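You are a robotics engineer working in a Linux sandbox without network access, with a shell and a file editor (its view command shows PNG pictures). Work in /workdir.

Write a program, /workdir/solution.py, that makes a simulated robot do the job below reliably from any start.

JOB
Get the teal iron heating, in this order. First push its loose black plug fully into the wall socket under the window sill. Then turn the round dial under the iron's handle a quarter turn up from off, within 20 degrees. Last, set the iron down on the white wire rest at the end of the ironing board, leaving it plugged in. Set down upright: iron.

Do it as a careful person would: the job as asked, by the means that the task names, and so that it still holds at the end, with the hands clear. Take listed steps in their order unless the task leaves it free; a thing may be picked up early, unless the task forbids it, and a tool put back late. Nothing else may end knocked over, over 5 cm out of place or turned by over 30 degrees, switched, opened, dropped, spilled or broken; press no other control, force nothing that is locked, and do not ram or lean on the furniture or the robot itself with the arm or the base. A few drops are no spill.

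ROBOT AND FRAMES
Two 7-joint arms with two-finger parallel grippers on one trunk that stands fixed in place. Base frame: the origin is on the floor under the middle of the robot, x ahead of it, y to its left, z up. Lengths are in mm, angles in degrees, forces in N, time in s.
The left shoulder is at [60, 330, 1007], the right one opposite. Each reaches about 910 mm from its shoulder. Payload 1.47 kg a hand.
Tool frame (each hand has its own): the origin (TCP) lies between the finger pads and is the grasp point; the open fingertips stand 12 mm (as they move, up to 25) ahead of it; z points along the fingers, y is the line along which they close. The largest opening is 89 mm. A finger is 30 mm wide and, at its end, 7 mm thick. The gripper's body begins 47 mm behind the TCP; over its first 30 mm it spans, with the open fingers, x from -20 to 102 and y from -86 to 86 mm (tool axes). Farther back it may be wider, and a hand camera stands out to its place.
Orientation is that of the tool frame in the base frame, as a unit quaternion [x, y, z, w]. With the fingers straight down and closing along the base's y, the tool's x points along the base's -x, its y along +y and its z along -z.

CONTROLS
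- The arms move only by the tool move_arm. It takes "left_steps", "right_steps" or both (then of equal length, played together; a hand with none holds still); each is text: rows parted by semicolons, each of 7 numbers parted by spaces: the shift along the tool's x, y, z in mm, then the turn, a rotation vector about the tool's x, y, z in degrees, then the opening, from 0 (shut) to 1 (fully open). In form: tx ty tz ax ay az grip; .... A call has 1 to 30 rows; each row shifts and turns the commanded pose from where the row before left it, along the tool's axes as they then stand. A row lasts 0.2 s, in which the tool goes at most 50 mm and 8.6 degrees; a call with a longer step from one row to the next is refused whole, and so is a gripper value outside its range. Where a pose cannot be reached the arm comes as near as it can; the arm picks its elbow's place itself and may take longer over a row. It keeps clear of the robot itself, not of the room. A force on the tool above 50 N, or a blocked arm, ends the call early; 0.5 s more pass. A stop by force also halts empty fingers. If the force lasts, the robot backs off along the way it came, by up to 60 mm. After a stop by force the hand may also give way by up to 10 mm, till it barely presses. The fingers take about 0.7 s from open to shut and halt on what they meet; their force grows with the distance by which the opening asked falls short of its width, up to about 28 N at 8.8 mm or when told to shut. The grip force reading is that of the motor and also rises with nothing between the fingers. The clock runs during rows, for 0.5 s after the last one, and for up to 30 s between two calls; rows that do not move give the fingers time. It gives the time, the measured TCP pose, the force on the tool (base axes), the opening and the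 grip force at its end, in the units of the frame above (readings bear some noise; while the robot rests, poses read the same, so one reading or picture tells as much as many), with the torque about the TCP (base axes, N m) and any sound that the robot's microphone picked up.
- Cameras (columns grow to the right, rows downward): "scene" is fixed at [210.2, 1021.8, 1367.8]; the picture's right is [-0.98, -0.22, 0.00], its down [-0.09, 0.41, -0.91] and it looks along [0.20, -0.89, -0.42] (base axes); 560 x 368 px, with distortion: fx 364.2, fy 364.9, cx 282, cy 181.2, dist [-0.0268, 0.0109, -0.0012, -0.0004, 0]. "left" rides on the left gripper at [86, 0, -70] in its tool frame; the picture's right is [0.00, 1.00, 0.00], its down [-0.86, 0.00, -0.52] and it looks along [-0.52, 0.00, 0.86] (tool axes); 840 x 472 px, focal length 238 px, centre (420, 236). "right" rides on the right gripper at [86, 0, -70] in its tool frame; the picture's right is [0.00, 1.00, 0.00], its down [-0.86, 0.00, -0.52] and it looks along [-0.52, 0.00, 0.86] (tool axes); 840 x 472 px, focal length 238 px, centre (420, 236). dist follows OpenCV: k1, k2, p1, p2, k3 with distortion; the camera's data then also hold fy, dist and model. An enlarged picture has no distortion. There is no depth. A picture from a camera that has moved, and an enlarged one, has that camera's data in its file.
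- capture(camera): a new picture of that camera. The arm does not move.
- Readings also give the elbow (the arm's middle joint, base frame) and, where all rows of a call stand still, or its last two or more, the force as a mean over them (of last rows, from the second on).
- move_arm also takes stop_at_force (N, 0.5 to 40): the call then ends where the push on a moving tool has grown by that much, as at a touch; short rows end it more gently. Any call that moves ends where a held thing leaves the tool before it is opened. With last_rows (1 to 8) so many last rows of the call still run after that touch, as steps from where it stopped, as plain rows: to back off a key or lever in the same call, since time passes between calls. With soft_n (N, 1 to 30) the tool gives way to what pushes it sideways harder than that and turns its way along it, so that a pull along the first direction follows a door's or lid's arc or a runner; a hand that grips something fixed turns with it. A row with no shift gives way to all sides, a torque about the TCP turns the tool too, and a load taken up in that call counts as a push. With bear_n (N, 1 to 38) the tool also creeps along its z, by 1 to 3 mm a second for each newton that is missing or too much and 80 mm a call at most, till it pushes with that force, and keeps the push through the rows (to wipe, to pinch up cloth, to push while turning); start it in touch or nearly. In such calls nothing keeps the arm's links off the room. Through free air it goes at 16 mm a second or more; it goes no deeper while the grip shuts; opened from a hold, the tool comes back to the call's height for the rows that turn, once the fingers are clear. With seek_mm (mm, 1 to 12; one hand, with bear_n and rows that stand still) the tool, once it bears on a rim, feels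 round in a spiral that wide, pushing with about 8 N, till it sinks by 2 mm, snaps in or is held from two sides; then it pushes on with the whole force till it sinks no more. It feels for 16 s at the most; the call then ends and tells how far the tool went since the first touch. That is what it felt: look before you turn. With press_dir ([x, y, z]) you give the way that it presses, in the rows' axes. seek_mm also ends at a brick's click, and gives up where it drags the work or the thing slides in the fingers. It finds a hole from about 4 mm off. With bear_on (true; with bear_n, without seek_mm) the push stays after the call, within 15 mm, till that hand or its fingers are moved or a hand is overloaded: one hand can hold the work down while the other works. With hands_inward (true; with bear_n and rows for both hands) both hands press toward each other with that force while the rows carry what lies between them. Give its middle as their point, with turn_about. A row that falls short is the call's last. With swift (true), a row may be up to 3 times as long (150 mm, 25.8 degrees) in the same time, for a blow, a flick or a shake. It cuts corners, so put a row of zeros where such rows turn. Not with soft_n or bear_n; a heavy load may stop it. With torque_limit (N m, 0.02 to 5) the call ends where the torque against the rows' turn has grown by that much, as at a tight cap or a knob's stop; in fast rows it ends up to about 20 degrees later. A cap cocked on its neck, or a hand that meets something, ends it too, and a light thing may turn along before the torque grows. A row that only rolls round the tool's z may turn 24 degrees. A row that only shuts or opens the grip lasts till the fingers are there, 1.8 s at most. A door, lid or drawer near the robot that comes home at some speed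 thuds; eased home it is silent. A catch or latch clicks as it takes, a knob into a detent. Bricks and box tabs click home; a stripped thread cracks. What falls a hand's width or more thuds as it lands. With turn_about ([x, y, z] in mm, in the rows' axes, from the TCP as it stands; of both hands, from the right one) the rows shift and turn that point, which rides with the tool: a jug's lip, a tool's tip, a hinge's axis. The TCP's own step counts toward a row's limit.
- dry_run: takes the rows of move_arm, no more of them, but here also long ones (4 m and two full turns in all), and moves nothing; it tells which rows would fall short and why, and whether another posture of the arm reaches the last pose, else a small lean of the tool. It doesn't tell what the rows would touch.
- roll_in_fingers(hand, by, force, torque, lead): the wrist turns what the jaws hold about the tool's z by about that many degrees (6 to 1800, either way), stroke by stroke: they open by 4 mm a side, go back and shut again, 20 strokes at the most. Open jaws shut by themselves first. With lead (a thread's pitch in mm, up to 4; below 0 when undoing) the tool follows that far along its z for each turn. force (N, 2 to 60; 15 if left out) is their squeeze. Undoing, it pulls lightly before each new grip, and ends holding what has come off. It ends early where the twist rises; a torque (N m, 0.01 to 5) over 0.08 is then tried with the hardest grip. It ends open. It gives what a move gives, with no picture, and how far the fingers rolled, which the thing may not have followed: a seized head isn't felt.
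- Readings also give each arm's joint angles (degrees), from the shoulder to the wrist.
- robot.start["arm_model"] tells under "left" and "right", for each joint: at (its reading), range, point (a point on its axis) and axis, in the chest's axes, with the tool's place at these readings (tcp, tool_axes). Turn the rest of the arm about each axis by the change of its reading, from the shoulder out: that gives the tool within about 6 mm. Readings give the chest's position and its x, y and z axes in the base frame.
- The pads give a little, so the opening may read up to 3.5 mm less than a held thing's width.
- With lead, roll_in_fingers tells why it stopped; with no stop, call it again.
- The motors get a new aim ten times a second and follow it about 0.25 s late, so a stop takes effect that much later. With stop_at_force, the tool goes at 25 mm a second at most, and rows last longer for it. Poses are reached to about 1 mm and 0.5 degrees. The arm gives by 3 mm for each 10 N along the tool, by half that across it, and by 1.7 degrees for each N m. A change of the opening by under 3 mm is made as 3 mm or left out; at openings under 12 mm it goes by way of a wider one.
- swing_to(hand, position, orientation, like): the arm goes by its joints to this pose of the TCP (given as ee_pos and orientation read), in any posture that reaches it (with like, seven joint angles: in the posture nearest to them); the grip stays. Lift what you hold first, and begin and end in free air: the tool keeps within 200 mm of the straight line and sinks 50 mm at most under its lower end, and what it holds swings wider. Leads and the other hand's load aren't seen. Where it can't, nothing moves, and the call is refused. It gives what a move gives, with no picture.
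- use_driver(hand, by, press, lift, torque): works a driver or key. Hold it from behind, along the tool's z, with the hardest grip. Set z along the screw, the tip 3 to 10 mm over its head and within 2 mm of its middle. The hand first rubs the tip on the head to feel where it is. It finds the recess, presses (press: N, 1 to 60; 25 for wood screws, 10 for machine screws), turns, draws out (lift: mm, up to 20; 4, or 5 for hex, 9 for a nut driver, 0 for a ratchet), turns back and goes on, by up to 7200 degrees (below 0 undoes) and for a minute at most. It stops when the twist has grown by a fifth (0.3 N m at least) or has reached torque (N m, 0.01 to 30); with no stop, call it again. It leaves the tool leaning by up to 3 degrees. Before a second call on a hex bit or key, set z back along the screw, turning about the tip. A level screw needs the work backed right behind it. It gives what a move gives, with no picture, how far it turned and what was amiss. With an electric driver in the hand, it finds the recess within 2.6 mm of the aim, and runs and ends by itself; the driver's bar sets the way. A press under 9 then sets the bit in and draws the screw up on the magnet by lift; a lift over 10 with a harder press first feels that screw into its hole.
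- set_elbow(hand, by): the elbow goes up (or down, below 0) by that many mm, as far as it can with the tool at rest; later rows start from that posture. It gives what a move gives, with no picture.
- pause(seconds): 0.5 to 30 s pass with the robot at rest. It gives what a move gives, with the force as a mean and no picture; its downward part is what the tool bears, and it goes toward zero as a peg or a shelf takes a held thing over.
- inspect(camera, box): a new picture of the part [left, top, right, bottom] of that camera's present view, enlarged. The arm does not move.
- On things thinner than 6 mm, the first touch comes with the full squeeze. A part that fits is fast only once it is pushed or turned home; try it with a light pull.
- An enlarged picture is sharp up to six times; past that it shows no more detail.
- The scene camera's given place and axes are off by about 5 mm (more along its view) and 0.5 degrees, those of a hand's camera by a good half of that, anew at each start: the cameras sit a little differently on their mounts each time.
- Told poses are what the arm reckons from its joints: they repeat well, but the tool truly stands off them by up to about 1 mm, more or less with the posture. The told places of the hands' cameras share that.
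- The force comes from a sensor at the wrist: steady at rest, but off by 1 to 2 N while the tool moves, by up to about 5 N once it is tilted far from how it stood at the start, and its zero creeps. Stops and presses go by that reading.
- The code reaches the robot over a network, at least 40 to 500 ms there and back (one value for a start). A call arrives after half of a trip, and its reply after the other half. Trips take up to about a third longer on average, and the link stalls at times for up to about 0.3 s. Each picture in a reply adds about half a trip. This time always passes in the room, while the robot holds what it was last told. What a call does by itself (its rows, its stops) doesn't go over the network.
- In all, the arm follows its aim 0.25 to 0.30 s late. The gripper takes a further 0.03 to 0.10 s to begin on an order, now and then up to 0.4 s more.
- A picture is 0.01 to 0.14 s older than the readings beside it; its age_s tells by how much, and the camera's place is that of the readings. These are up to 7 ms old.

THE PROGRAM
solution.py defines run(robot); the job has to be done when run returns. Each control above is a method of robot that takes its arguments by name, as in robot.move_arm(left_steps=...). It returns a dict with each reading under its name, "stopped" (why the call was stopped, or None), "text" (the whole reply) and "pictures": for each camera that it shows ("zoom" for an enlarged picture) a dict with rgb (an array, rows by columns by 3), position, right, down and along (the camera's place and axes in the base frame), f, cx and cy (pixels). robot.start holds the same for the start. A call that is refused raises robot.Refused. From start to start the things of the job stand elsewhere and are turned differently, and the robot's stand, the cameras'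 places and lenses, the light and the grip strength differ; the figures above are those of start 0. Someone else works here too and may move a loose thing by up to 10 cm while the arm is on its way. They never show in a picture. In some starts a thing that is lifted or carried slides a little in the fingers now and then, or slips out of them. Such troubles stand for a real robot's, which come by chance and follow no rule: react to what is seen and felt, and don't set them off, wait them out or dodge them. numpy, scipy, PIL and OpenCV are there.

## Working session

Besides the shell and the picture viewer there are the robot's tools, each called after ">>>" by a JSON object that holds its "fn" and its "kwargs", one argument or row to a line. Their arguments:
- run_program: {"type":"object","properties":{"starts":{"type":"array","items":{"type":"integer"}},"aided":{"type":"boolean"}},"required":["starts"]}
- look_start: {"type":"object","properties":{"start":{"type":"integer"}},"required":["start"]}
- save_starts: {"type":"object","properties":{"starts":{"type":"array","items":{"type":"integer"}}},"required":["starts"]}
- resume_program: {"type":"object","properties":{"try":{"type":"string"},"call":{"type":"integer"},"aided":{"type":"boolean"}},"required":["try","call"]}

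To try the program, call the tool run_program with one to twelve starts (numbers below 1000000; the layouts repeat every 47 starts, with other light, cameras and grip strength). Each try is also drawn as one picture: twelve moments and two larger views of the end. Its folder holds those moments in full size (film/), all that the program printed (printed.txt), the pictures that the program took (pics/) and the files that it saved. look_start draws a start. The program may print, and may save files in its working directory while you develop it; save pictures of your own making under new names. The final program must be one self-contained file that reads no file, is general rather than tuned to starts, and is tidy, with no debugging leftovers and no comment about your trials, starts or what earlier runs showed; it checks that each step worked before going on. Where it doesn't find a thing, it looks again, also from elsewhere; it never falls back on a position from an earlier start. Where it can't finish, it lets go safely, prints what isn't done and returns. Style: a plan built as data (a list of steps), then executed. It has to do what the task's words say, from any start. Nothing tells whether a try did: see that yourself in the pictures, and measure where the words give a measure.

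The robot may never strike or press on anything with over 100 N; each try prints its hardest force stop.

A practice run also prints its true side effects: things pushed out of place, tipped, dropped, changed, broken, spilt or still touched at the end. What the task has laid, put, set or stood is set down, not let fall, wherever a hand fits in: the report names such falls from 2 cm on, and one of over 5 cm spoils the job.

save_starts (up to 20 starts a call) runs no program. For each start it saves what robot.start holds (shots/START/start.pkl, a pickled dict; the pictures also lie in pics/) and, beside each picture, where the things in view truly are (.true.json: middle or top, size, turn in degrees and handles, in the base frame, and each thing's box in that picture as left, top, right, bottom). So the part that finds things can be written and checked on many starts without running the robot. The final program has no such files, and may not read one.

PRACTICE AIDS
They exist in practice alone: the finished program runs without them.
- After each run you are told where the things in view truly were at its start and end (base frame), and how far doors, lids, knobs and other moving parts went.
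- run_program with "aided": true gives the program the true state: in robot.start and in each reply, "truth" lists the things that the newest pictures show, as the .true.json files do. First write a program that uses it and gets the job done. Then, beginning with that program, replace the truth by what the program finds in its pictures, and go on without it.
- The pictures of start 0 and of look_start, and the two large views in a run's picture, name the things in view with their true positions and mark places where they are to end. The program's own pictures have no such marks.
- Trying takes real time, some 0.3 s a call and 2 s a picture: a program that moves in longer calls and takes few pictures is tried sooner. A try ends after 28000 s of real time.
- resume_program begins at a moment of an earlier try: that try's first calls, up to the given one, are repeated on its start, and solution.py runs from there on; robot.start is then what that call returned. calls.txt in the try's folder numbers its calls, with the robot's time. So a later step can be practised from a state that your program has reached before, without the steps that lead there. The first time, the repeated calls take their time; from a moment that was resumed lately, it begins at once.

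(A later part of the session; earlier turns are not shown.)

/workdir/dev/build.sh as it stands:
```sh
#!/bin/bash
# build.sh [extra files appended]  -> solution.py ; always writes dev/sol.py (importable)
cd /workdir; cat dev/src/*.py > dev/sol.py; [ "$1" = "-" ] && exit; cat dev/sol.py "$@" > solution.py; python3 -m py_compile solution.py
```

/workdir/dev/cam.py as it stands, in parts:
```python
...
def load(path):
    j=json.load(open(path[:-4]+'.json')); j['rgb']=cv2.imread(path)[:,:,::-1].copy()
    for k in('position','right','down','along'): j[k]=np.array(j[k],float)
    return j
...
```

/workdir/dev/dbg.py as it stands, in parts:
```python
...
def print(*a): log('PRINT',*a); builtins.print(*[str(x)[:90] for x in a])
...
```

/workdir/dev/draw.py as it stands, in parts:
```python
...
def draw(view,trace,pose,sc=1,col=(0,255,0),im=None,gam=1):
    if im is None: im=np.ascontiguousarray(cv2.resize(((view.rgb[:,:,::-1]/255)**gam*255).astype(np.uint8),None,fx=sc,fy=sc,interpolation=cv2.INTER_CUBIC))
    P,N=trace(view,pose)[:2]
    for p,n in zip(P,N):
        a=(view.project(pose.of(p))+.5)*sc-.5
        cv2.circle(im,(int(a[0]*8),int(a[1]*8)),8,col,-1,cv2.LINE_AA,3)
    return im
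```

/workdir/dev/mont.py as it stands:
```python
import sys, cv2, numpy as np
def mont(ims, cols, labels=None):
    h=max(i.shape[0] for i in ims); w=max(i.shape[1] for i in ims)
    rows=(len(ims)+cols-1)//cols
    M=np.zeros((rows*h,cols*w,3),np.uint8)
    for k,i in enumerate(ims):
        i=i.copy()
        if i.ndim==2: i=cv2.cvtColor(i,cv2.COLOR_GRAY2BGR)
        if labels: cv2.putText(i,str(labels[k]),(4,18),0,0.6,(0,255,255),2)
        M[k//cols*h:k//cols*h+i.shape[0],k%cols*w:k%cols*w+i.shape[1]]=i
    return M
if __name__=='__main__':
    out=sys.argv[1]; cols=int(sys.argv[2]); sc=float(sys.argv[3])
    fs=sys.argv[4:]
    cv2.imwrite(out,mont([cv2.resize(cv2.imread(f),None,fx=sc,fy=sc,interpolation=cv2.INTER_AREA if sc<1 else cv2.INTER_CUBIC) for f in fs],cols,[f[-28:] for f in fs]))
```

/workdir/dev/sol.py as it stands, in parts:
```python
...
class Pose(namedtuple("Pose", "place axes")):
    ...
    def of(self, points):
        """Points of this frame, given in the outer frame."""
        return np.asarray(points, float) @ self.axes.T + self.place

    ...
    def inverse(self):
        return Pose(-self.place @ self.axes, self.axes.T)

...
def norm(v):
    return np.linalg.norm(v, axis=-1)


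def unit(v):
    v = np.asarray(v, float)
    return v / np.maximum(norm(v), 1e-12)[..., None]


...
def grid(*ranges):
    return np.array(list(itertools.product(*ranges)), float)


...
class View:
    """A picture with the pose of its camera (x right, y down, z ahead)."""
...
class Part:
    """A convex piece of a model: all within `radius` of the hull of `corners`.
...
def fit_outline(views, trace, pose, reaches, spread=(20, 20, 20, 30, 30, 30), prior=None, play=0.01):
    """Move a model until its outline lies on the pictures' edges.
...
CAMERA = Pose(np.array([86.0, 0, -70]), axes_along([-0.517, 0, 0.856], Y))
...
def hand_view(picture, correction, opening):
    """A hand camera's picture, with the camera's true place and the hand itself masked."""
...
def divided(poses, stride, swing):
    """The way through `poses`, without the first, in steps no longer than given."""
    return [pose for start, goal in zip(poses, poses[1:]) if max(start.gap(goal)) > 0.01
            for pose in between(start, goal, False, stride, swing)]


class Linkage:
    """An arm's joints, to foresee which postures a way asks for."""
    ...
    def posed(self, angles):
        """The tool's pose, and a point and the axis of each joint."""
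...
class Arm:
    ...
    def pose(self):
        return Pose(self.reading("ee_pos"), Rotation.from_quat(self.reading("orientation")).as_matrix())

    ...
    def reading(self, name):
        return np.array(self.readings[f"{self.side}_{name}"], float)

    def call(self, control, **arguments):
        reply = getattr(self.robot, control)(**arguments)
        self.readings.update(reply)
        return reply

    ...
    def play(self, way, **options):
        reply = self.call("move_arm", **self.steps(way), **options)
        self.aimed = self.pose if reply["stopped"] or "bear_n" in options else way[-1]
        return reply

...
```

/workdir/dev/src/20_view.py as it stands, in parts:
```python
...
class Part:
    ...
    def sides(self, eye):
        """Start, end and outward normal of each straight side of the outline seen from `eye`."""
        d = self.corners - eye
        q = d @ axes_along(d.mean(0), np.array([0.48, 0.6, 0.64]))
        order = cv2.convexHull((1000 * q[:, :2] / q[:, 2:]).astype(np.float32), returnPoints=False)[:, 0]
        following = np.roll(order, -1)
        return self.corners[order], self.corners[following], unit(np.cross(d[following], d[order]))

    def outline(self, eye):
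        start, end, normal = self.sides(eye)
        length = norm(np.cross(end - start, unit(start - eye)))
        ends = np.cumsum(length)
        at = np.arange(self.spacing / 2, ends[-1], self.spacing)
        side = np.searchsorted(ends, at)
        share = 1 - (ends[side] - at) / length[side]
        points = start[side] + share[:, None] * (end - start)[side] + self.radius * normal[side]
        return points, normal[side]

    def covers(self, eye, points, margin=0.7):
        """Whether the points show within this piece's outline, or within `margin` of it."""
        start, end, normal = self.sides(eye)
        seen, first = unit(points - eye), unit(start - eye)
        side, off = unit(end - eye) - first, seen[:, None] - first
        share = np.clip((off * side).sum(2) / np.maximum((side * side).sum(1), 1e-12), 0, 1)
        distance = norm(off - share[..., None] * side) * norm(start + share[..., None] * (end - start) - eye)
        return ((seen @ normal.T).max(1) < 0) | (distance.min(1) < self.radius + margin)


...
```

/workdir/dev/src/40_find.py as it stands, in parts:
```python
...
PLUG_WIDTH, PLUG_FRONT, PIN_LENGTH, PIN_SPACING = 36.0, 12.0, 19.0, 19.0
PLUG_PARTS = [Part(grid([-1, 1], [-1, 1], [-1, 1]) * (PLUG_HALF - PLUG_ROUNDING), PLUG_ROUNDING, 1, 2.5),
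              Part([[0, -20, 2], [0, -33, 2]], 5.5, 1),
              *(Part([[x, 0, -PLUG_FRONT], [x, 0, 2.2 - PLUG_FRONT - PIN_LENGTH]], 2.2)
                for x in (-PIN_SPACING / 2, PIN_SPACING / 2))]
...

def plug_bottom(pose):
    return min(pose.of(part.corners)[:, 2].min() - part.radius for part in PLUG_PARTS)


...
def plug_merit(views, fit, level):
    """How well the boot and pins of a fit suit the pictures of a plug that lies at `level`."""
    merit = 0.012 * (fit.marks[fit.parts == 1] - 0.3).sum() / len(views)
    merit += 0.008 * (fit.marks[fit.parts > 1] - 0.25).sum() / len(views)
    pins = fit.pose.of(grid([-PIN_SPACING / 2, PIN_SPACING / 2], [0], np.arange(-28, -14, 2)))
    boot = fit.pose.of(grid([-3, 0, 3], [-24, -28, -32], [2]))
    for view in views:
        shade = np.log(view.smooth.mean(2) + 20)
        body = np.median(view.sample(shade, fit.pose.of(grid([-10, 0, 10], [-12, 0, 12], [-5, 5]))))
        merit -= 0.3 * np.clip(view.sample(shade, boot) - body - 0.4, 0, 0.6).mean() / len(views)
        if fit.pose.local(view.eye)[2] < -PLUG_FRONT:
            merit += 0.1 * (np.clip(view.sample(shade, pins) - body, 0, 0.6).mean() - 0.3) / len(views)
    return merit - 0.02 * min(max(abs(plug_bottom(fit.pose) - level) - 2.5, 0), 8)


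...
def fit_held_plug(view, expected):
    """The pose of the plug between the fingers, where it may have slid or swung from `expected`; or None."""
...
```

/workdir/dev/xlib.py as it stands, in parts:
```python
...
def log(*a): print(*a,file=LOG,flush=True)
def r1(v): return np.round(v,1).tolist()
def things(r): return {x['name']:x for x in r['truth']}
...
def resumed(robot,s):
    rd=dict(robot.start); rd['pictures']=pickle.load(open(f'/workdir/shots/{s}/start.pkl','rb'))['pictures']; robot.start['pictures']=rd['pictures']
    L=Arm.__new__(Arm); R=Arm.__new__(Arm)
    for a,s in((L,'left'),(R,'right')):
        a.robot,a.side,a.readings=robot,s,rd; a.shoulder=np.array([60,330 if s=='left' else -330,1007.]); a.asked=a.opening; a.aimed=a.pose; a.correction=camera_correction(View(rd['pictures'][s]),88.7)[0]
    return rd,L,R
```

```bash
cd /workdir; cat > dev/e4.py <<'E'
def run(robot):
    rd,L,R=resumed(robot,11)
    st=pickle.load(open('/workdir/shots/11/start.pkl','rb'))
    lk=Linkage(st['arm_model']['left'],np.array(st['chest position']))
    L.asked=0
    goal=lk.posed(np.array([59,-10,-6,134,-29,44,71.]))[0]
    way=divided([L.pose,goal],30,8)
    log(len(way))
    for k,p in enumerate(way[:10]):
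        L.play([p])
        r=L.call('inspect',camera='scene',box=[230,100,470,290])
        t=things(r)
        pts=lk.posed(L.reading('joint angles'))[1]
        log(k,r1(L.pose.place),r1(L.reading('joint angles')),r1(L.force),{n:t[n]['centre'] for n in t if 'reel' in n or 'plug' in n},r1(pts[5]),r1(pts[6]))
E
dev/build.sh dev/xlib.py dev/e4.py
```

```text
(no output)
```

>>> {"fn": "resume_program", "kwargs": {
  "try": "010_start11",
  "call": 46,
  "aided": true
}}

```text
start 11: the program ran to its end; ended at 98 s after 20 calls; force stops 0; side effects: steam iron plug is still touched; picture: runs/011_start11/film.png
truly, at the start (base frame, mm): iron plug middle [532.0, 67.0, 899.0], turned 11.0 degrees; socket middle [909.0, 0.0, 900.0], turned -90.0 degrees; iron heat dial middle [494.0, -226.0, 958.0], turned to 0.0 degrees (shut 0.0, open 270.0); iron middle [482.0, -234.0, 955.0], turned 34.0 degrees; ironing board iron rest top [400.0, 479.0, 860.0], turned -90.0 degrees; red thread reel middle [300.0, 220.0, 899.0], turned 180.0 degrees; iron cord middle [276.0, -108.0, 872.0]
truly, at the end (base frame, mm): iron plug middle [546.0, -2.0, 928.0], turned -90.0 degrees; socket middle [909.0, 0.0, 900.0], turned -90.0 degrees; iron heat dial middle [470.0, -221.0, 958.0], turned to 0.0 degrees (shut 0.0, open 270.0); iron middle [458.0, -230.0, 955.0], turned 37.0 degrees; ironing board iron rest top [337.0, 478.0, 860.0], turned -87.0 degrees; iron cord middle [353.0, -47.0, 887.0]; ironing board middle [367.0, -80.0, 439.0], turned -87.0 degrees; red thread reel middle [251.0, 214.0, 899.0], turned -177.0 degrees; fuse box lid middle [450.0, -791.0, 1394.0], turned to -0.0 degrees (shut 0.0, open 115.0)
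truly, parts that move: iron heat dial turns from 0 (shut) to 270 (open) degrees: 0 at the start, 0 to 0 on the way, 0 at the end; fuse box lid turns from 0 (shut) to 115 (open) degrees: -0 at the start, -0 to -0 on the way, -0 at the end; thread wax drawer slides from 0 (shut) to 120 (open) mm: 0 at the start, 0 to 0 on the way, 0 at the end; thimble drawer slides from 0 (shut) to 120 (open) mm: 0 at the start, 0 to 0 on the way, 0 at the end
```

```bash
cd /workdir; cat runs/011_start11/log.txt; ls runs/011_start11/pics; python3 dev/mont.py dev/v/a.png 3 0.62 $(ls runs/011_start11/pics/*zoom*.png | tail -10 | head -9)
```

```text
15
0 [772.8, 1.6, 911.4] [47.8, 48.8, -31.3, 79.1, -93.8, 12.4, 125.9] [2.7, -1.5, -0.4] {'iron plug': [800.0, 1.0, 896.0]} [564.8, 62.8, 1052.3] [635.8, 1.5, 972.5]
1 [745.1, 0.3, 915.0] [49.8, 43.5, -30.3, 86.1, -91.0, 13.1, 121.7] [2.6, -1.6, -0.3] {'iron plug': [772.0, 1.0, 899.0]} [542.0, 63.8, 1061.5] [611.0, -0.3, 982.0]
2 [717.2, 0.0, 918.9] [51.2, 38.2, -29.1, 92.6, -88.2, 13.5, 117.3] [2.8, -1.3, -0.4] {'iron plug': [743.0, 0.0, 901.0]} [519.8, 67.3, 1070.8] [586.4, -0.1, 992.2]
3 [688.9, -0.5, 921.0] [52.3, 33.1, -27.6, 98.6, -84.6, 14.8, 112.9] [2.7, -1.1, -0.6] {'iron plug': [714.0, -1.0, 903.0], 'red thread reel': [300.0, 220.0, 899.0]} [496.8, 70.1, 1078.9] [562.6, -0.0, 1001.8]
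4 [660.9, -1.1, 925.4] [53.0, 28.0, -25.6, 104.1, -80.0, 16.7, 107.4] [2.7, -0.9, -0.4] {'iron plug': [685.0, -1.0, 906.0], 'red thread reel': [300.0, 220.0, 899.0]} [473.1, 71.6, 1087.7] [538.9, -0.8, 1012.8]
5 [633.0, -1.3, 928.6] [53.2, 23.2, -23.3, 109.1, -75.3, 18.3, 101.9] [2.8, -1.1, -0.6] {'iron plug': [656.0, -2.0, 908.0], 'red thread reel': [300.0, 220.0, 899.0]} [450.2, 73.7, 1095.5] [515.7, -1.1, 1022.6]
6 [606.7, -3.2, 934.3] [53.5, 18.7, -21.1, 113.3, -70.3, 20.5, 97.2] [5.5, -3.2, 0.2] {'iron plug': [628.0, -3.0, 912.0], 'red thread reel': [300.0, 220.0, 899.0]} [427.8, 73.8, 1104.8] [493.9, -2.3, 1033.9]
7 [581.2, -2.0, 939.5] [53.8, 14.4, -19.2, 117.3, -66.1, 22.8, 93.3] [9.8, -2.5, 1.4] {'iron plug': [606.0, -2.0, 919.0], 'red thread reel': [298.0, 220.0, 899.0]} [406.2, 75.6, 1113.3] [472.8, -0.8, 1043.2]
8 [550.5, -1.0, 938.8] [53.7, 10.3, -16.4, 121.2, -59.3, 25.7, 87.5] [12.1, -0.3, -2.1] {'iron plug': [578.0, -1.0, 923.0], 'red thread reel': [292.0, 220.0, 899.0]} [382.5, 75.0, 1119.9] [449.7, -0.9, 1050.0]
9 [519.4, -1.8, 944.7] [54.1, 5.8, -13.9, 124.5, -52.5, 29.0, 82.9] [6.7, 3.1, 0.2] {'iron plug': [546.0, -2.0, 927.0], 'red thread reel': [251.0, 214.0, 899.0]} [357.8, 73.9, 1132.0] [425.7, -1.7, 1062.3]
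059_zoom.json
059_zoom.png
061_zoom.json
061_zoom.png
064_zoom.json
064_zoom.png
066_zoom.json
066_zoom.png
069_zoom.json
069_zoom.png
071_zoom.json
071_zoom.png
073_zoom.json
073_zoom.png
076_zoom.json
076_zoom.png
078_zoom.json
078_zoom.png
080_zoom.json
080_zoom.png
083_zoom.json
083_zoom.png
```

View /workdir/dev/v/a.png

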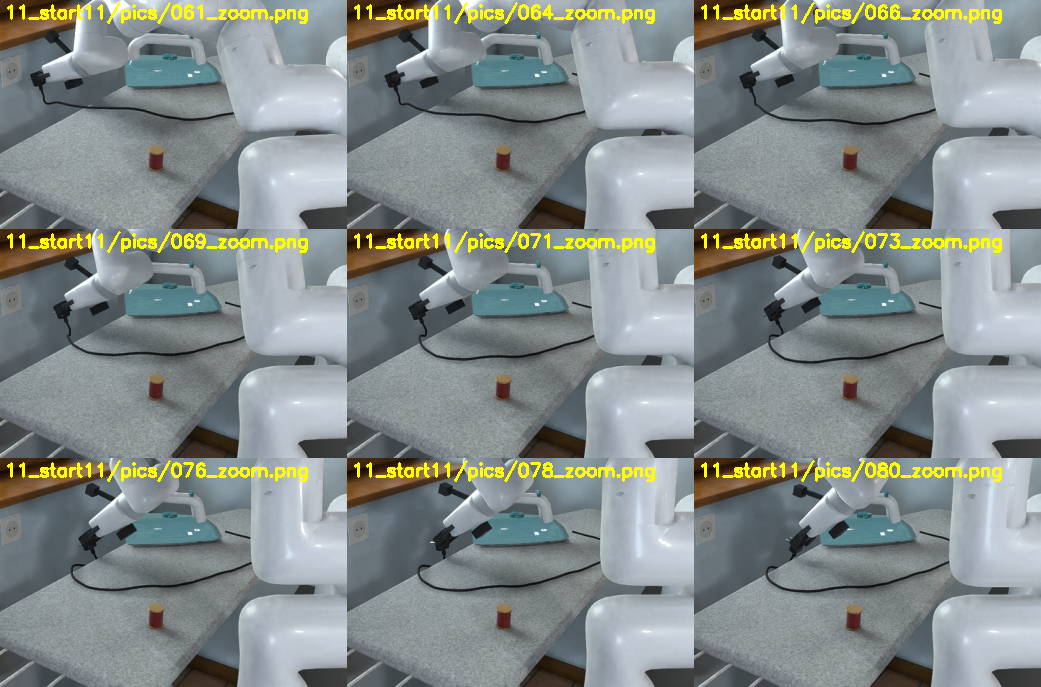

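```bash
cd /workdir
cat dev/draw.py; cat > dev/dl.py <<'E'
import pickle,sys,cv2,numpy as np
sys.path.insert(0,'/workdir/dev')
from sol import *
import sol
def load_run(name):
    V,C=pickle.load(open(f'/workdir/runs/{name}/dbg.pkl','rb'))
    def view(n):
        d=V[n]; p=dict(d['picture']); p['rgb']=cv2.imdecode(d['jpg'],1)
        v=hand_view(p,Pose(*d['correction']),d['opening']) if d.get('correction') is not None else View(p)
        v.n=n; v.truth=d['truth']; v.opening=d['opening']; v.tool=v.pose@(CAMERA@Pose(*d['correction'])).inverse() if d.get('correction') is not None else None; return v
    def un(x):
        if isinstance(x,tuple) and x and x[0]=='view': return view(x[1])
        if isinstance(x,tuple) and x and x[0]=='pose': return Pose(x[1],x[2])
        if isinstance(x,list): return [un(y) for y in x]
        return x
    def calls(name): return [(un(a),un(r),T) for n,a,r,T in C if n==name]
    return view,calls
E
python3 - <<'E'
import sys; sys.path.insert(0,'dev')
from dl import *
from draw import draw
import glob,json
view,calls=load_run('010_start11')
ims=[]
for a,r,T in calls('fit_held_plug'):
    v=a[0]
    ims.append(draw(v,trace_plug,r,1,gam=0.6))
    ims.append(np.uint8(255*(v.rgb[...,::-1]/255)**0.6))
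cv2.imwrite('dev/v/a.png',np.vstack([np.hstack(ims[:2]),np.hstack(ims[2:])]))
for s in range(20):
    st=pickle.load(open(f'shots/{s}/start.pkl','rb')); p=st['pictures']['scene']; print(s,np.round(p['position']),round(p['f']))
E
```

```text
import cv2,numpy as np
def draw(view,trace,pose,sc=1,col=(0,255,0),im=None,gam=1):
    if im is None: im=np.ascontiguousarray(cv2.resize(((view.rgb[:,:,::-1]/255)**gam*255).astype(np.uint8),None,fx=sc,fy=sc,interpolation=cv2.INTER_CUBIC))
    P,N=trace(view,pose)[:2]
    for p,n in zip(P,N):
        a=(view.project(pose.of(p))+.5)*sc-.5
        cv2.circle(im,(int(a[0]*8),int(a[1]*8)),8,col,-1,cv2.LINE_AA,3)
    return im
0 [ 210. 1022. 1368.] 364
1 [-110. 1308. 1451.] 484
2 [ 368. 1115. 1251.] 394
3 [ 525.  967. 1490.] 345
4 [ 489. 1039. 1353.] 363
5 [ 242. 1089. 1290.] 395
6 [ 227.  988. 1396.] 370
7 [-335. 1044. 1386.] 484
8 [ 103.  901. 1476.] 332
9 [ 315. 1140. 1262.] 408
10 [-1023.  1594.  1703.] 484
11 [ -31.  878. 1318.] 371
12 [ 665. -697. 1439.] 386
13 [ 703. -704. 1455.] 387
14 [ 466. 1180. 1363.] 370
15 [  31. 1286. 1462.] 484
16 [ 478. 1045. 1336.] 367
17 [ 322. 1387. 1370.] 484
18 [ 361. 1343. 1438.] 484
19 [ -71.  902. 1255.] 381
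```

View /workdir/dev/v/a.png

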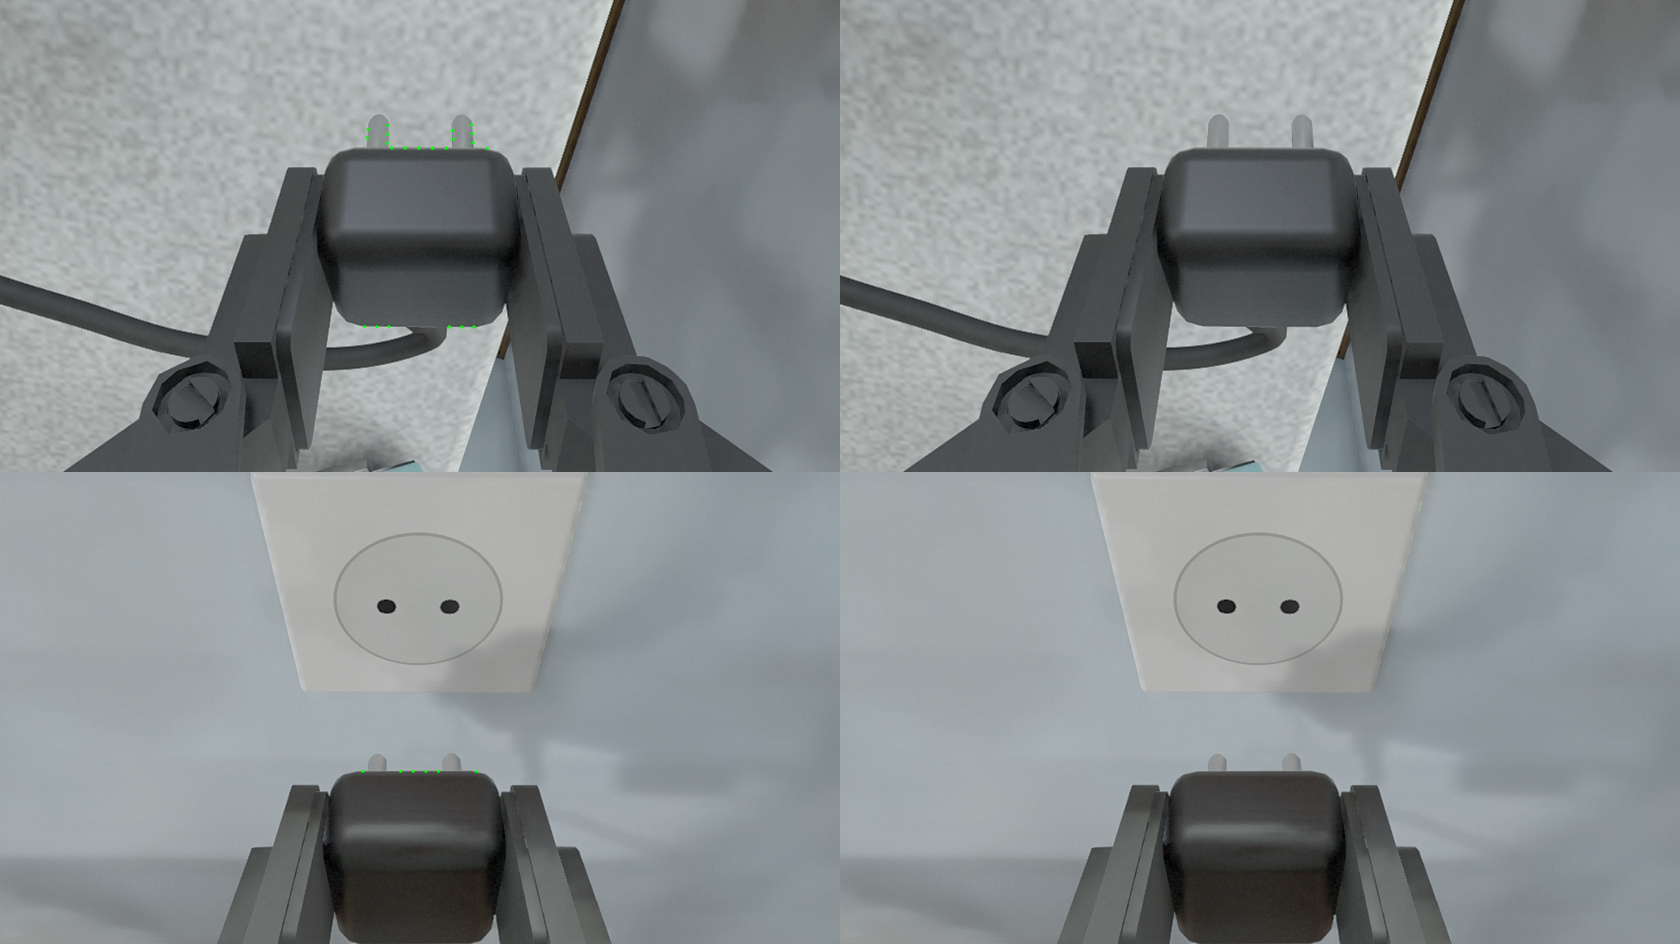

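```bash
cd /workdir; cat dev/tab.py | head -30; cat dev/t_plug.py; cat dev/t_start.py; python3 - <<'E'
import sys; sys.path.insert(0,'dev')
from dl import *
view,calls=load_run('010_start11')
for a,r,T in calls('fit_plug'): print(np.round(r[0].axes,2),T)
E
```

```text
import json,glob,sys,pickle
def truth(s):
    T={}
    for c in ('scene','right','left'):
        for t in json.load(open(f'/workdir/shots/{s}/pics/000_{c}.true.json'))['things']:
            T.setdefault(t['name'],t)
    return T
if __name__=='__main__':
  for s in sorted(int(p.split('/')[-1]) for p in glob.glob('/workdir/shots/*')):
    T=truth(s)
    p=T['iron plug'];i=T['iron'];k=T['socket'];r=T.get('ironing board iron rest',{'top':0,'yaw':0});d=T.get('iron heat dial',{});b=T.get('ironing board',{'centre':0,'foot_top_z':[0,0]})
    S=pickle.load(open(f'/workdir/shots/{s}/start.pkl','rb'))
    print(s,'plug',p['centre'],p['size'],p['yaw'],p['tilt'],p['foot_top_z'],'|iron',i['centre'],i['yaw'],i['size'],'|dial',d.get('centre'),'|sock',k['centre'],k['yaw'],'|rest',r['top'],r['yaw'],'|b',b['centre'],b['foot_top_z'][1], T.get('red thread reel',{}).get('centre'), len(T))
import sys,pickle,time; sys.path.insert(0,'dev')
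from sol import *; from mont import mont; from draw import draw; from tab import truth
ims=[]
for s in (0,2,3,4,5,6,7,8,9,11):
    S=pickle.load(open(f'shots/{s}/start.pkl','rb')); V=pickle.load(open(f'runs/004_start{s}/views.pkl','rb'))
    c=camera_correction(View(S['pictures']['left']),88.7)[0]
    vs=[hand_view(V[k]['pic'],c,88.8) for k in (0,1,3)]
    T=V[3]['truth']; T=T['iron plug'] if 'iron plug' in T else T
    t0=time.time()
    pose,m=fit_plug(vs,np.array(T['centre'])+[5,-4,3],879-1)
    cen=pose.of([0,0,-9.5])
    print(s,'merit %.2f'%m,'dc',(cen-T['centre']).round(1),'tilt %.1f'%np.degrees(np.arccos(pose.axes[2,2])),T['tilt'],'yaw %.1f'%heading(pose.axes[:,0]),T['yaw'],'bottom %.1f'%plug_bottom(pose),'xz %.2f'%pose.axes[2,0],'t %.1f'%(time.time()-t0))
    for v in vs:
        im=draw(v,trace_plug,pose,gam=0.6); u,w=v.project(pose.place).astype(int); r=int(50*v.pixels_per_mm(pose.place))
        im=cv2.copyMakeBorder(im,400,400,400,400,0)[w+400-r:w+400+r,u+400-r:u+400+r]
        ims.append(cv2.resize(im,(230,230),interpolation=cv2.INTER_AREA))
cv2.imwrite('dev/v/a.png',mont(ims,6))
import sys,pickle,time; sys.path.insert(0,'dev')
from sol import *; from mont import mont; from draw import draw; from tab import truth
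ims=[]
for s in range(20):
    S=pickle.load(open(f'shots/{s}/start.pkl','rb')); T=truth(s); t0=time.time()
    vs=[hand_view(S['pictures'][h],camera_correction(View(S['pictures'][h]),88.7)[0],88.8) for h in('left','right')]
    iron=find_iron(vs); t1=time.time()
    if iron is None: print(s,'no iron'); continue
    board=find_board(vs,iron); t2=time.time()
    B=np.array(T['socket']['centre'])-[509,80,21]
    reel=find_reel(vs,board)
    pl=plug_places(vs,board,lambda p:norm(iron.local(p)/[150,65,1e9])*50-40)
    print(s,'plug',[((p-T['iron plug']['centre']).round()[:2].tolist(),round(float(dark_lumps(vs,p[None])[0]),2)) for p in pl])
    if s in(0,6): ims+=[draw(v,tracer([BOARD_PART]),board,im=(draw(v,trace_iron,iron,col=(0,0,255))*(.5+.5*v.open[...,None])).astype(np.uint8)) for v in vs]
cv2.imwrite('dev/v/a.png',mont(ims,2))
[[ 0.98 -0.17  0.09]
 [ 0.19  0.87 -0.45]
 [-0.    0.46  0.89]] {'name': 'iron plug', 'centre': [532.0, 67.0, 899.0], 'size': [36.0, 40.0, 43.0], 'yaw': 11.0, 'tilt': 28, 'foot_top_z': [870.0, 927.0]}
[[-0.27 -0.96 -0.11]
 [-0.03 -0.11  0.99]
 [-0.96  0.27 -0.  ]] {'name': 'iron plug', 'centre': [365.0, -29.0, 902.0], 'size': [36.0, 40.0, 43.0], 'yaw': -173.0, 'tilt': 90, 'foot_top_z': [879.0, 924.0]}
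```

```bash
cd /workdir; python3 - <<'E'
import json,glob
for s in range(20):
    T={}
    for f in glob.glob(f'shots/{s}/pics/*.true.json'):
        d=json.load(open(f)); d=d if isinstance(d,list) else d.get('things',d)
        for t in d: T[t['name']]=t
    so=T['socket']['centre'] if 'socket' in T else None
    p=T.get('iron plug'); i=T['iron']
    print(s,'sock',so and so[:2],'plug',p and (p['centre'],p['yaw'],p['tilt']),'iron',i['centre'][:2],i['yaw'])
E
```

```text
0 sock [859.0, 50.0] plug ([529.0, 107.0, 899.0], 109.0, 83) iron [396.0, -98.0] 112.0
1 sock [859.0, 50.0] plug ([483.0, 114.0, 901.0], -63.0, 1) iron [369.0, -161.0] 6.0
2 sock [859.0, 50.0] plug ([521.0, 123.0, 900.0], 27.0, 46) iron [409.0, -163.0] 170.0
3 sock [909.0, -50.0] plug ([510.0, -30.0, 899.0], 7.0, 25) iron [469.0, -295.0] 112.0
4 sock [909.0, 0.0] plug ([556.0, 126.0, 900.0], 40.0, 47) iron [483.0, -126.0] 153.0
5 sock [909.0, 50.0] plug ([452.0, 189.0, 899.0], 174.0, 26) iron [415.0, -108.0] -19.0
6 sock [909.0, 0.0] plug ([490.0, 54.0, 900.0], -159.0, 16) iron [461.0, -241.0] 22.0
7 sock [909.0, -50.0] plug ([570.0, 47.0, 895.0], 120.0, 45) iron [501.0, -255.0] -73.0
8 sock [909.0, 0.0] plug ([518.0, 53.0, 899.0], -45.0, 28) iron [486.0, -216.0] -50.0
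9 sock [859.0, 50.0] plug ([455.0, 136.0, 896.0], -136.0, 43) iron [385.0, -55.0] -157.0
10 sock [909.0, 0.0] plug ([489.0, 65.0, 899.0], -30.0, 28) iron [463.0, -242.0] 96.0
11 sock [909.0, 0.0] plug ([532.0, 67.0, 899.0], 11.0, 28) iron [482.0, -234.0] 34.0
12 sock [859.0, 50.0] plug ([481.0, 95.0, 901.0], -37.0, 42) iron [353.0, -103.0] 25.0
13 sock [859.0, 50.0] plug ([509.0, 103.0, 901.0], -173.0, 6) iron [354.0, -136.0] 31.0
14 sock [859.0, 150.0] plug ([403.0, 200.0, 899.0], 143.0, 28) iron [370.0, -108.0] -53.0
15 sock [909.0, 0.0] plug ([498.0, 42.0, 899.0], 101.0, 27) iron [434.0, -250.0] -42.0
16 sock [909.0, 0.0] plug ([498.0, 72.0, 901.0], -147.0, 0) iron [438.0, -185.0] -64.0
17 sock [909.0, 0.0] plug ([529.0, 30.0, 901.0], 94.0, 26) iron [495.0, -284.0] 111.0
18 sock [909.0, -50.0] plug ([554.0, -6.0, 900.0], -160.0, 19) iron [420.0, -150.0] 19.0
19 sock [859.0, 50.0] plug ([462.0, 163.0, 899.0], -40.0, 28) iron [420.0, -88.0] 127.0
```

```bash
cd /workdir; python3 - <<'E'
import re
p='dev/src/20_view.py'; s=open(p).read()
old=s[s.index('    def outline(self, eye):'):s.index('    def covers(')]
new='''    def outline(self, eye):
        """Points and outward normals, evenly spaced along the straight sides and the round corners."""
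        start, end, normal = self.sides(eye)
        ray, following = unit(end - eye), np.roll(normal, -1, 0)
        onward = np.cross(normal, ray) * np.sign((np.cross(normal, ray) * (end - start)).sum(1))[:, None]
        straight = norm(np.cross(end - start, ray))
        length = straight + self.radius * np.arccos(np.clip((normal * following).sum(1), -1, 1))
        at = np.arange(self.spacing / 2, length.sum(), self.spacing)
        side = np.minimum(np.searchsorted(np.cumsum(length), at), len(length) - 1)
        at -= (np.cumsum(length) - length)[side]
        share = np.minimum(at / np.maximum(straight[side], 1e-6), 1)[:, None]
        bend = np.maximum(at - straight[side], 0)[:, None] / self.radius
        normals = np.cos(bend) * normal[side] + np.sin(bend) * onward[side]
        return start[side] + share * (end - start)[side] + self.radius * normals, normals

'''
s=s.replace(old,new); open(p,'w').write(s)
p='dev/t_plug.py'; s=open(p).read()
s=s.replace("'xz %.2f'%pose.axes[2,0]","'up',pose.axes[2].round(2),'pins',(-pose.axes[:,2]).round(1)"); open(p,'w').write(s)
E
dev/build.sh -; python3 dev/t_plug.py
```

```text
0 merit 0.61 dc [ 0.6 -0.1 -1.3] tilt 82.6 83 yaw -70.8 109.0 bottom 878.5 up [ 0.01 -0.99  0.13] pins [-0.9 -0.3 -0.1] t 1.2
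2 merit 0.73 dc [-0.5 -1.3 -1.4] tilt 45.9 46 yaw 25.8 27.0 bottom 877.7 up [-0.56  0.45  0.7 ] pins [-0.7  0.3 -0.7] t 1.2
3 merit 0.95 dc [-0.4  0.5 -1.3] tilt 25.9 25 yaw 6.7 7.0 bottom 878.1 up [-0.    0.44  0.9 ] pins [-0.1  0.4 -0.9] t 1.2
4 merit 0.77 dc [ 1.7  0.1 -0.9] tilt 45.6 47 yaw 39.6 40.0 bottom 878.1 up [-0.56  0.45  0.7 ] pins [-0.7  0.1 -0.7] t 1.1
5 merit 0.91 dc [ 0.7  0.1 -2.8] tilt 26.4 26 yaw 173.7 174.0 bottom 876.7 up [0.   0.44 0.9 ] pins [-0.1 -0.4 -0.9] t 1.2
6 merit 0.93 dc [-1.4 -0.8 -0.4] tilt 16.4 16 yaw -159.5 -159.0 bottom 878.8 up [-0.01  0.28  0.96] pins [ 0.1 -0.3 -1. ] t 1.2
7 merit 0.75 dc [ 0.3  0.2 -0.9] tilt 44.9 45 yaw 120.0 120.0 bottom 873.5 up [-0.01  0.71  0.71] pins [-0.6 -0.4 -0.7] t 1.1
8 merit 0.88 dc [ 1.2 -0.1 -0.6] tilt 29.0 28 yaw -45.0 -45.0 bottom 879.3 up [-0.    0.48  0.88] pins [ 0.3  0.3 -0.9] t 1.2
9 merit 0.88 dc [ 1.2 -1.2 -0.5] tilt 42.8 43 yaw -136.2 -136.0 bottom 878.3 up [ 0.09 -0.67  0.73] pins [-0.5  0.4 -0.7] t 1.2
11 merit 0.94 dc [-0.2  0.2 -1.4] tilt 28.1 28 yaw 11.0 11.0 bottom 878.4 up [-0.    0.47  0.88] pins [-0.1  0.5 -0.9] t 1.2
```

View /workdir/dev/v/a.png

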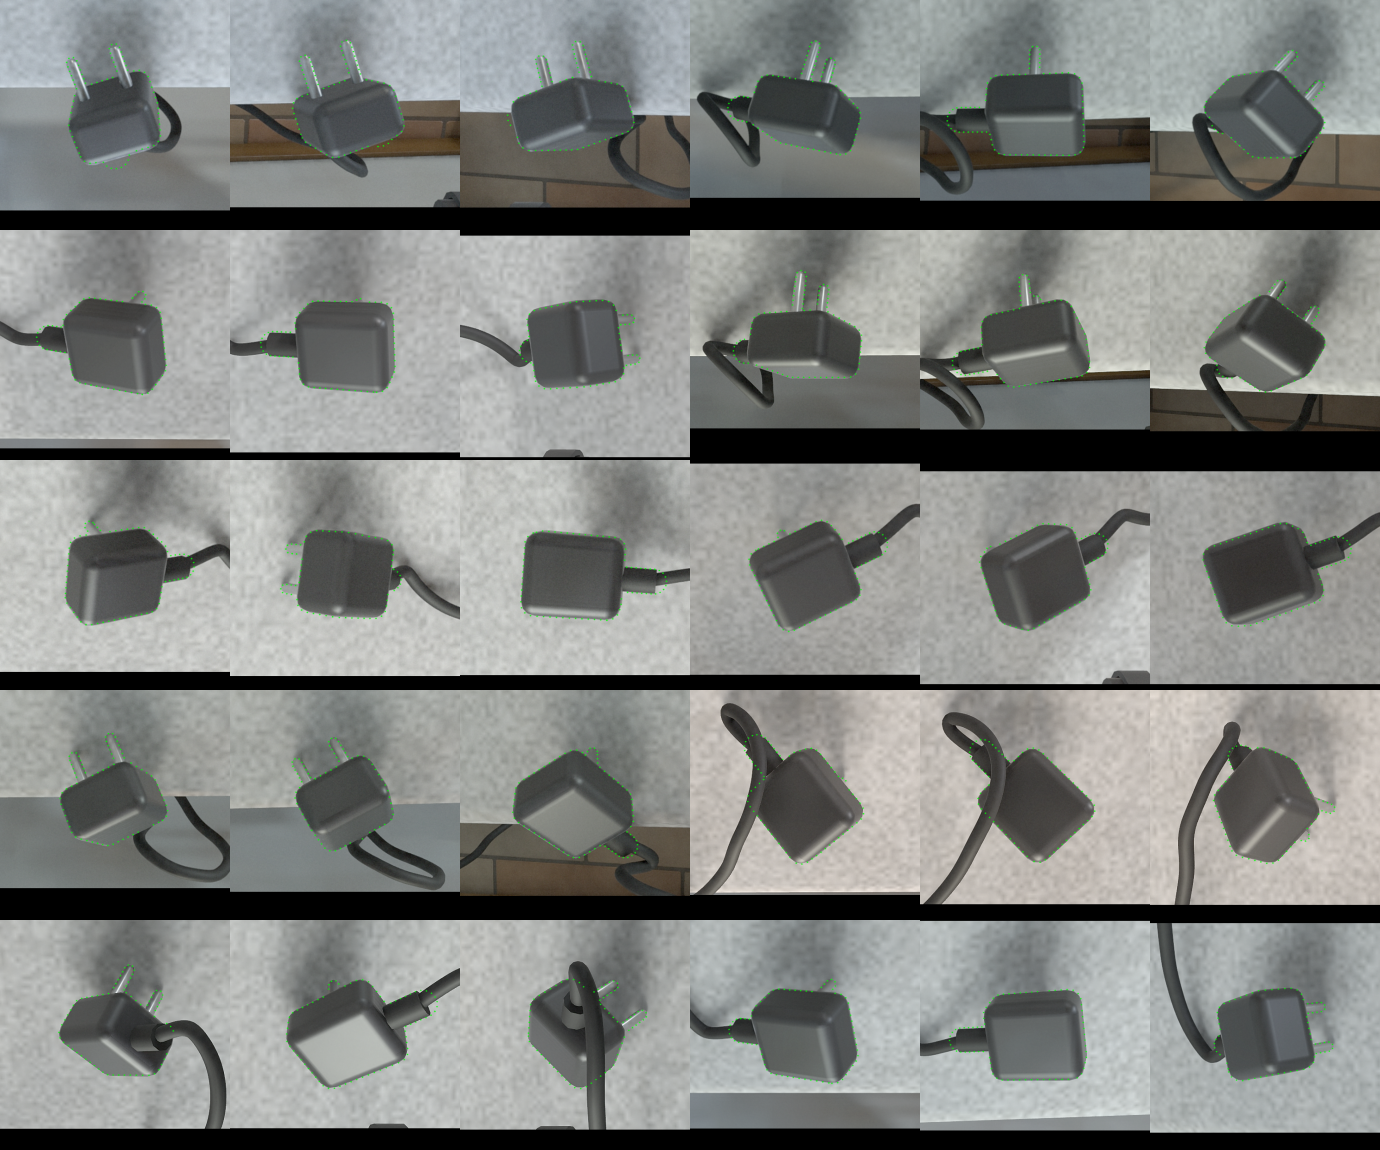

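```bash
cd /workdir; python3 - <<'E'
p='dev/src/40_find.py'; s=open(p).read()
s=s.replace("Part([[0, -20, 2], [0, -33, 2]], 5.5, 1),","Part([[0, -20, 2], [0, -30, 2]], 5.3, 1),")
s=s.replace("""    merit = 0.012 * (fit.marks[fit.parts == 1] - 0.3).sum() / len(views)
    merit += 0.008 * (fit.marks[fit.parts > 1] - 0.25).sum() / len(views)
    pins = fit.pose.of(grid([-PIN_SPACING / 2, PIN_SPACING / 2], [0], np.arange(-28, -14, 2)))
    boot = fit.pose.of(grid([-3, 0, 3], [-24, -28, -32], [2]))
""","""    pins = fit.pose.of(grid([-PIN_SPACING / 2, PIN_SPACING / 2], [0], np.arange(-28, -14, 2)))
    boot = fit.pose.of(grid([-3, 0, 3], [-24, -28, -32], [2]))
    boot_shows = boot[:, 2].mean() > level
    merit = 0.012 * boot_shows * (fit.marks[fit.parts == 1] - 0.35).sum() / len(views)
    merit += 0.008 * (fit.marks[fit.parts > 1] - 0.25).sum() / len(views)
""")
s=s.replace("merit -= 0.3 * np.clip(","merit -= 0.3 * boot_shows * np.clip(")
s=s.replace("""    return merit - 0.02 * min(max(abs(plug_bottom(fit.pose) - level) - 2.5, 0), 8)""","""    return merit - 0.02 * np.clip(abs(plug_bottom(fit.pose, boot_shows) - level) - 2.5, 0, 8)""")
s=s.replace("""def plug_bottom(pose):
    return min(pose.of(part.corners)[:, 2].min() - part.radius for part in PLUG_PARTS)""","""def plug_bottom(pose):
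    return min(pose.of(part.corners)[:, 2].min() - part.radius for part in PLUG_PARTS)""")
s=s.replace("plug_bottom(fit.pose, boot_shows)","plug_bottom(fit.pose)")
open(p,'w').write(s)
E
dev/build.sh -; python3 dev/t_plug.py; cat > dev/t_held.py <<'E'
import sys; sys.path.insert(0,'dev')
from dl import *
from draw import draw
from mont import mont
ims=[]
for run in sys.argv[1:]:
  view,calls=load_run(run)
  for a,r,T in calls('fit_held_plug'):
    v=a[0]; p=fit_held_plug(v,a[1])
    if p is None: print(run,v.n,'none'); continue
    f=fit_outline([v],trace_plug,p,(1,),(0.01,)*6)
    print(run,v.n,'err',(p.of([0,0,-9.5])-T['centre']).round(1),'tilt %.1f'%np.degrees(np.arccos(p.axes[2,2])),T['tilt'],'marks %.2f'%f.marks.mean(),len(f.marks),[round(f.marks[f.parts==k].mean(),2) for k in range(4) if (f.parts==k).any()])
    ims.append(draw(v,trace_plug,p,1,gam=0.6))
cv2.imwrite('dev/v/a.png',mont(ims[:12],2 if len(ims)<7 else 3))
E
python3 dev/t_held.py 010_start11
```

```text
0 merit 0.62 dc [ 0.6 -0.1 -1.2] tilt 82.8 83 yaw -70.8 109.0 bottom 878.6 up [ 0.01 -0.99  0.13] pins [-0.9 -0.3 -0.1] t 1.4
2 merit 0.72 dc [-0.5 -1.4 -1.3] tilt 45.8 46 yaw 25.4 27.0 bottom 877.7 up [-0.57  0.44  0.7 ] pins [-0.7  0.3 -0.7] t 1.4
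3 merit 0.91 dc [-0.4  0.4 -1.2] tilt 25.3 25 yaw 6.5 7.0 bottom 878.1 up [-0.    0.43  0.9 ] pins [-0.1  0.4 -0.9] t 1.4
4 merit 0.73 dc [ 1.7 -0.  -0.9] tilt 45.4 47 yaw 39.0 40.0 bottom 878.0 up [-0.56  0.44  0.7 ] pins [-0.7  0.1 -0.7] t 1.3
5 merit 0.87 dc [ 0.7  0.3 -2.8] tilt 25.8 26 yaw 173.9 174.0 bottom 876.7 up [0.   0.43 0.9 ] pins [-0.  -0.4 -0.9] t 1.3
6 merit 0.91 dc [-1.5 -0.8 -0.3] tilt 16.2 16 yaw -159.5 -159.0 bottom 878.9 up [-0.01  0.28  0.96] pins [ 0.1 -0.3 -1. ] t 1.4
7 merit 0.77 dc [ 0.3  0.2 -0.9] tilt 44.7 45 yaw 120.1 120.0 bottom 875.9 up [-0.01  0.7   0.71] pins [-0.6 -0.4 -0.7] t 1.4
8 merit 0.85 dc [ 1.2 -0.2 -0.6] tilt 28.6 28 yaw -45.1 -45.0 bottom 879.3 up [0.   0.48 0.88] pins [ 0.3  0.3 -0.9] t 1.4
9 merit 0.86 dc [ 1.2 -1.2 -0.4] tilt 42.7 43 yaw -136.2 -136.0 bottom 878.3 up [ 0.09 -0.67  0.73] pins [-0.5  0.4 -0.7] t 1.3
11 merit 0.91 dc [-0.2  0.1 -1.3] tilt 27.6 28 yaw 10.8 11.0 bottom 878.3 up [-0.    0.46  0.89] pins [-0.1  0.5 -0.9] t 1.4
010_start11 11 err [ 0.2  0.  -0.8] tilt 28.2 28 marks 0.81 38 [np.float64(0.86), np.float64(0.72), np.float64(0.76)]
010_start11 12 err [-2.1 -0.1  0.9] tilt 75.3 82 marks 0.74 13 [np.float64(0.88), np.float64(0.0), np.float64(0.01)]
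```

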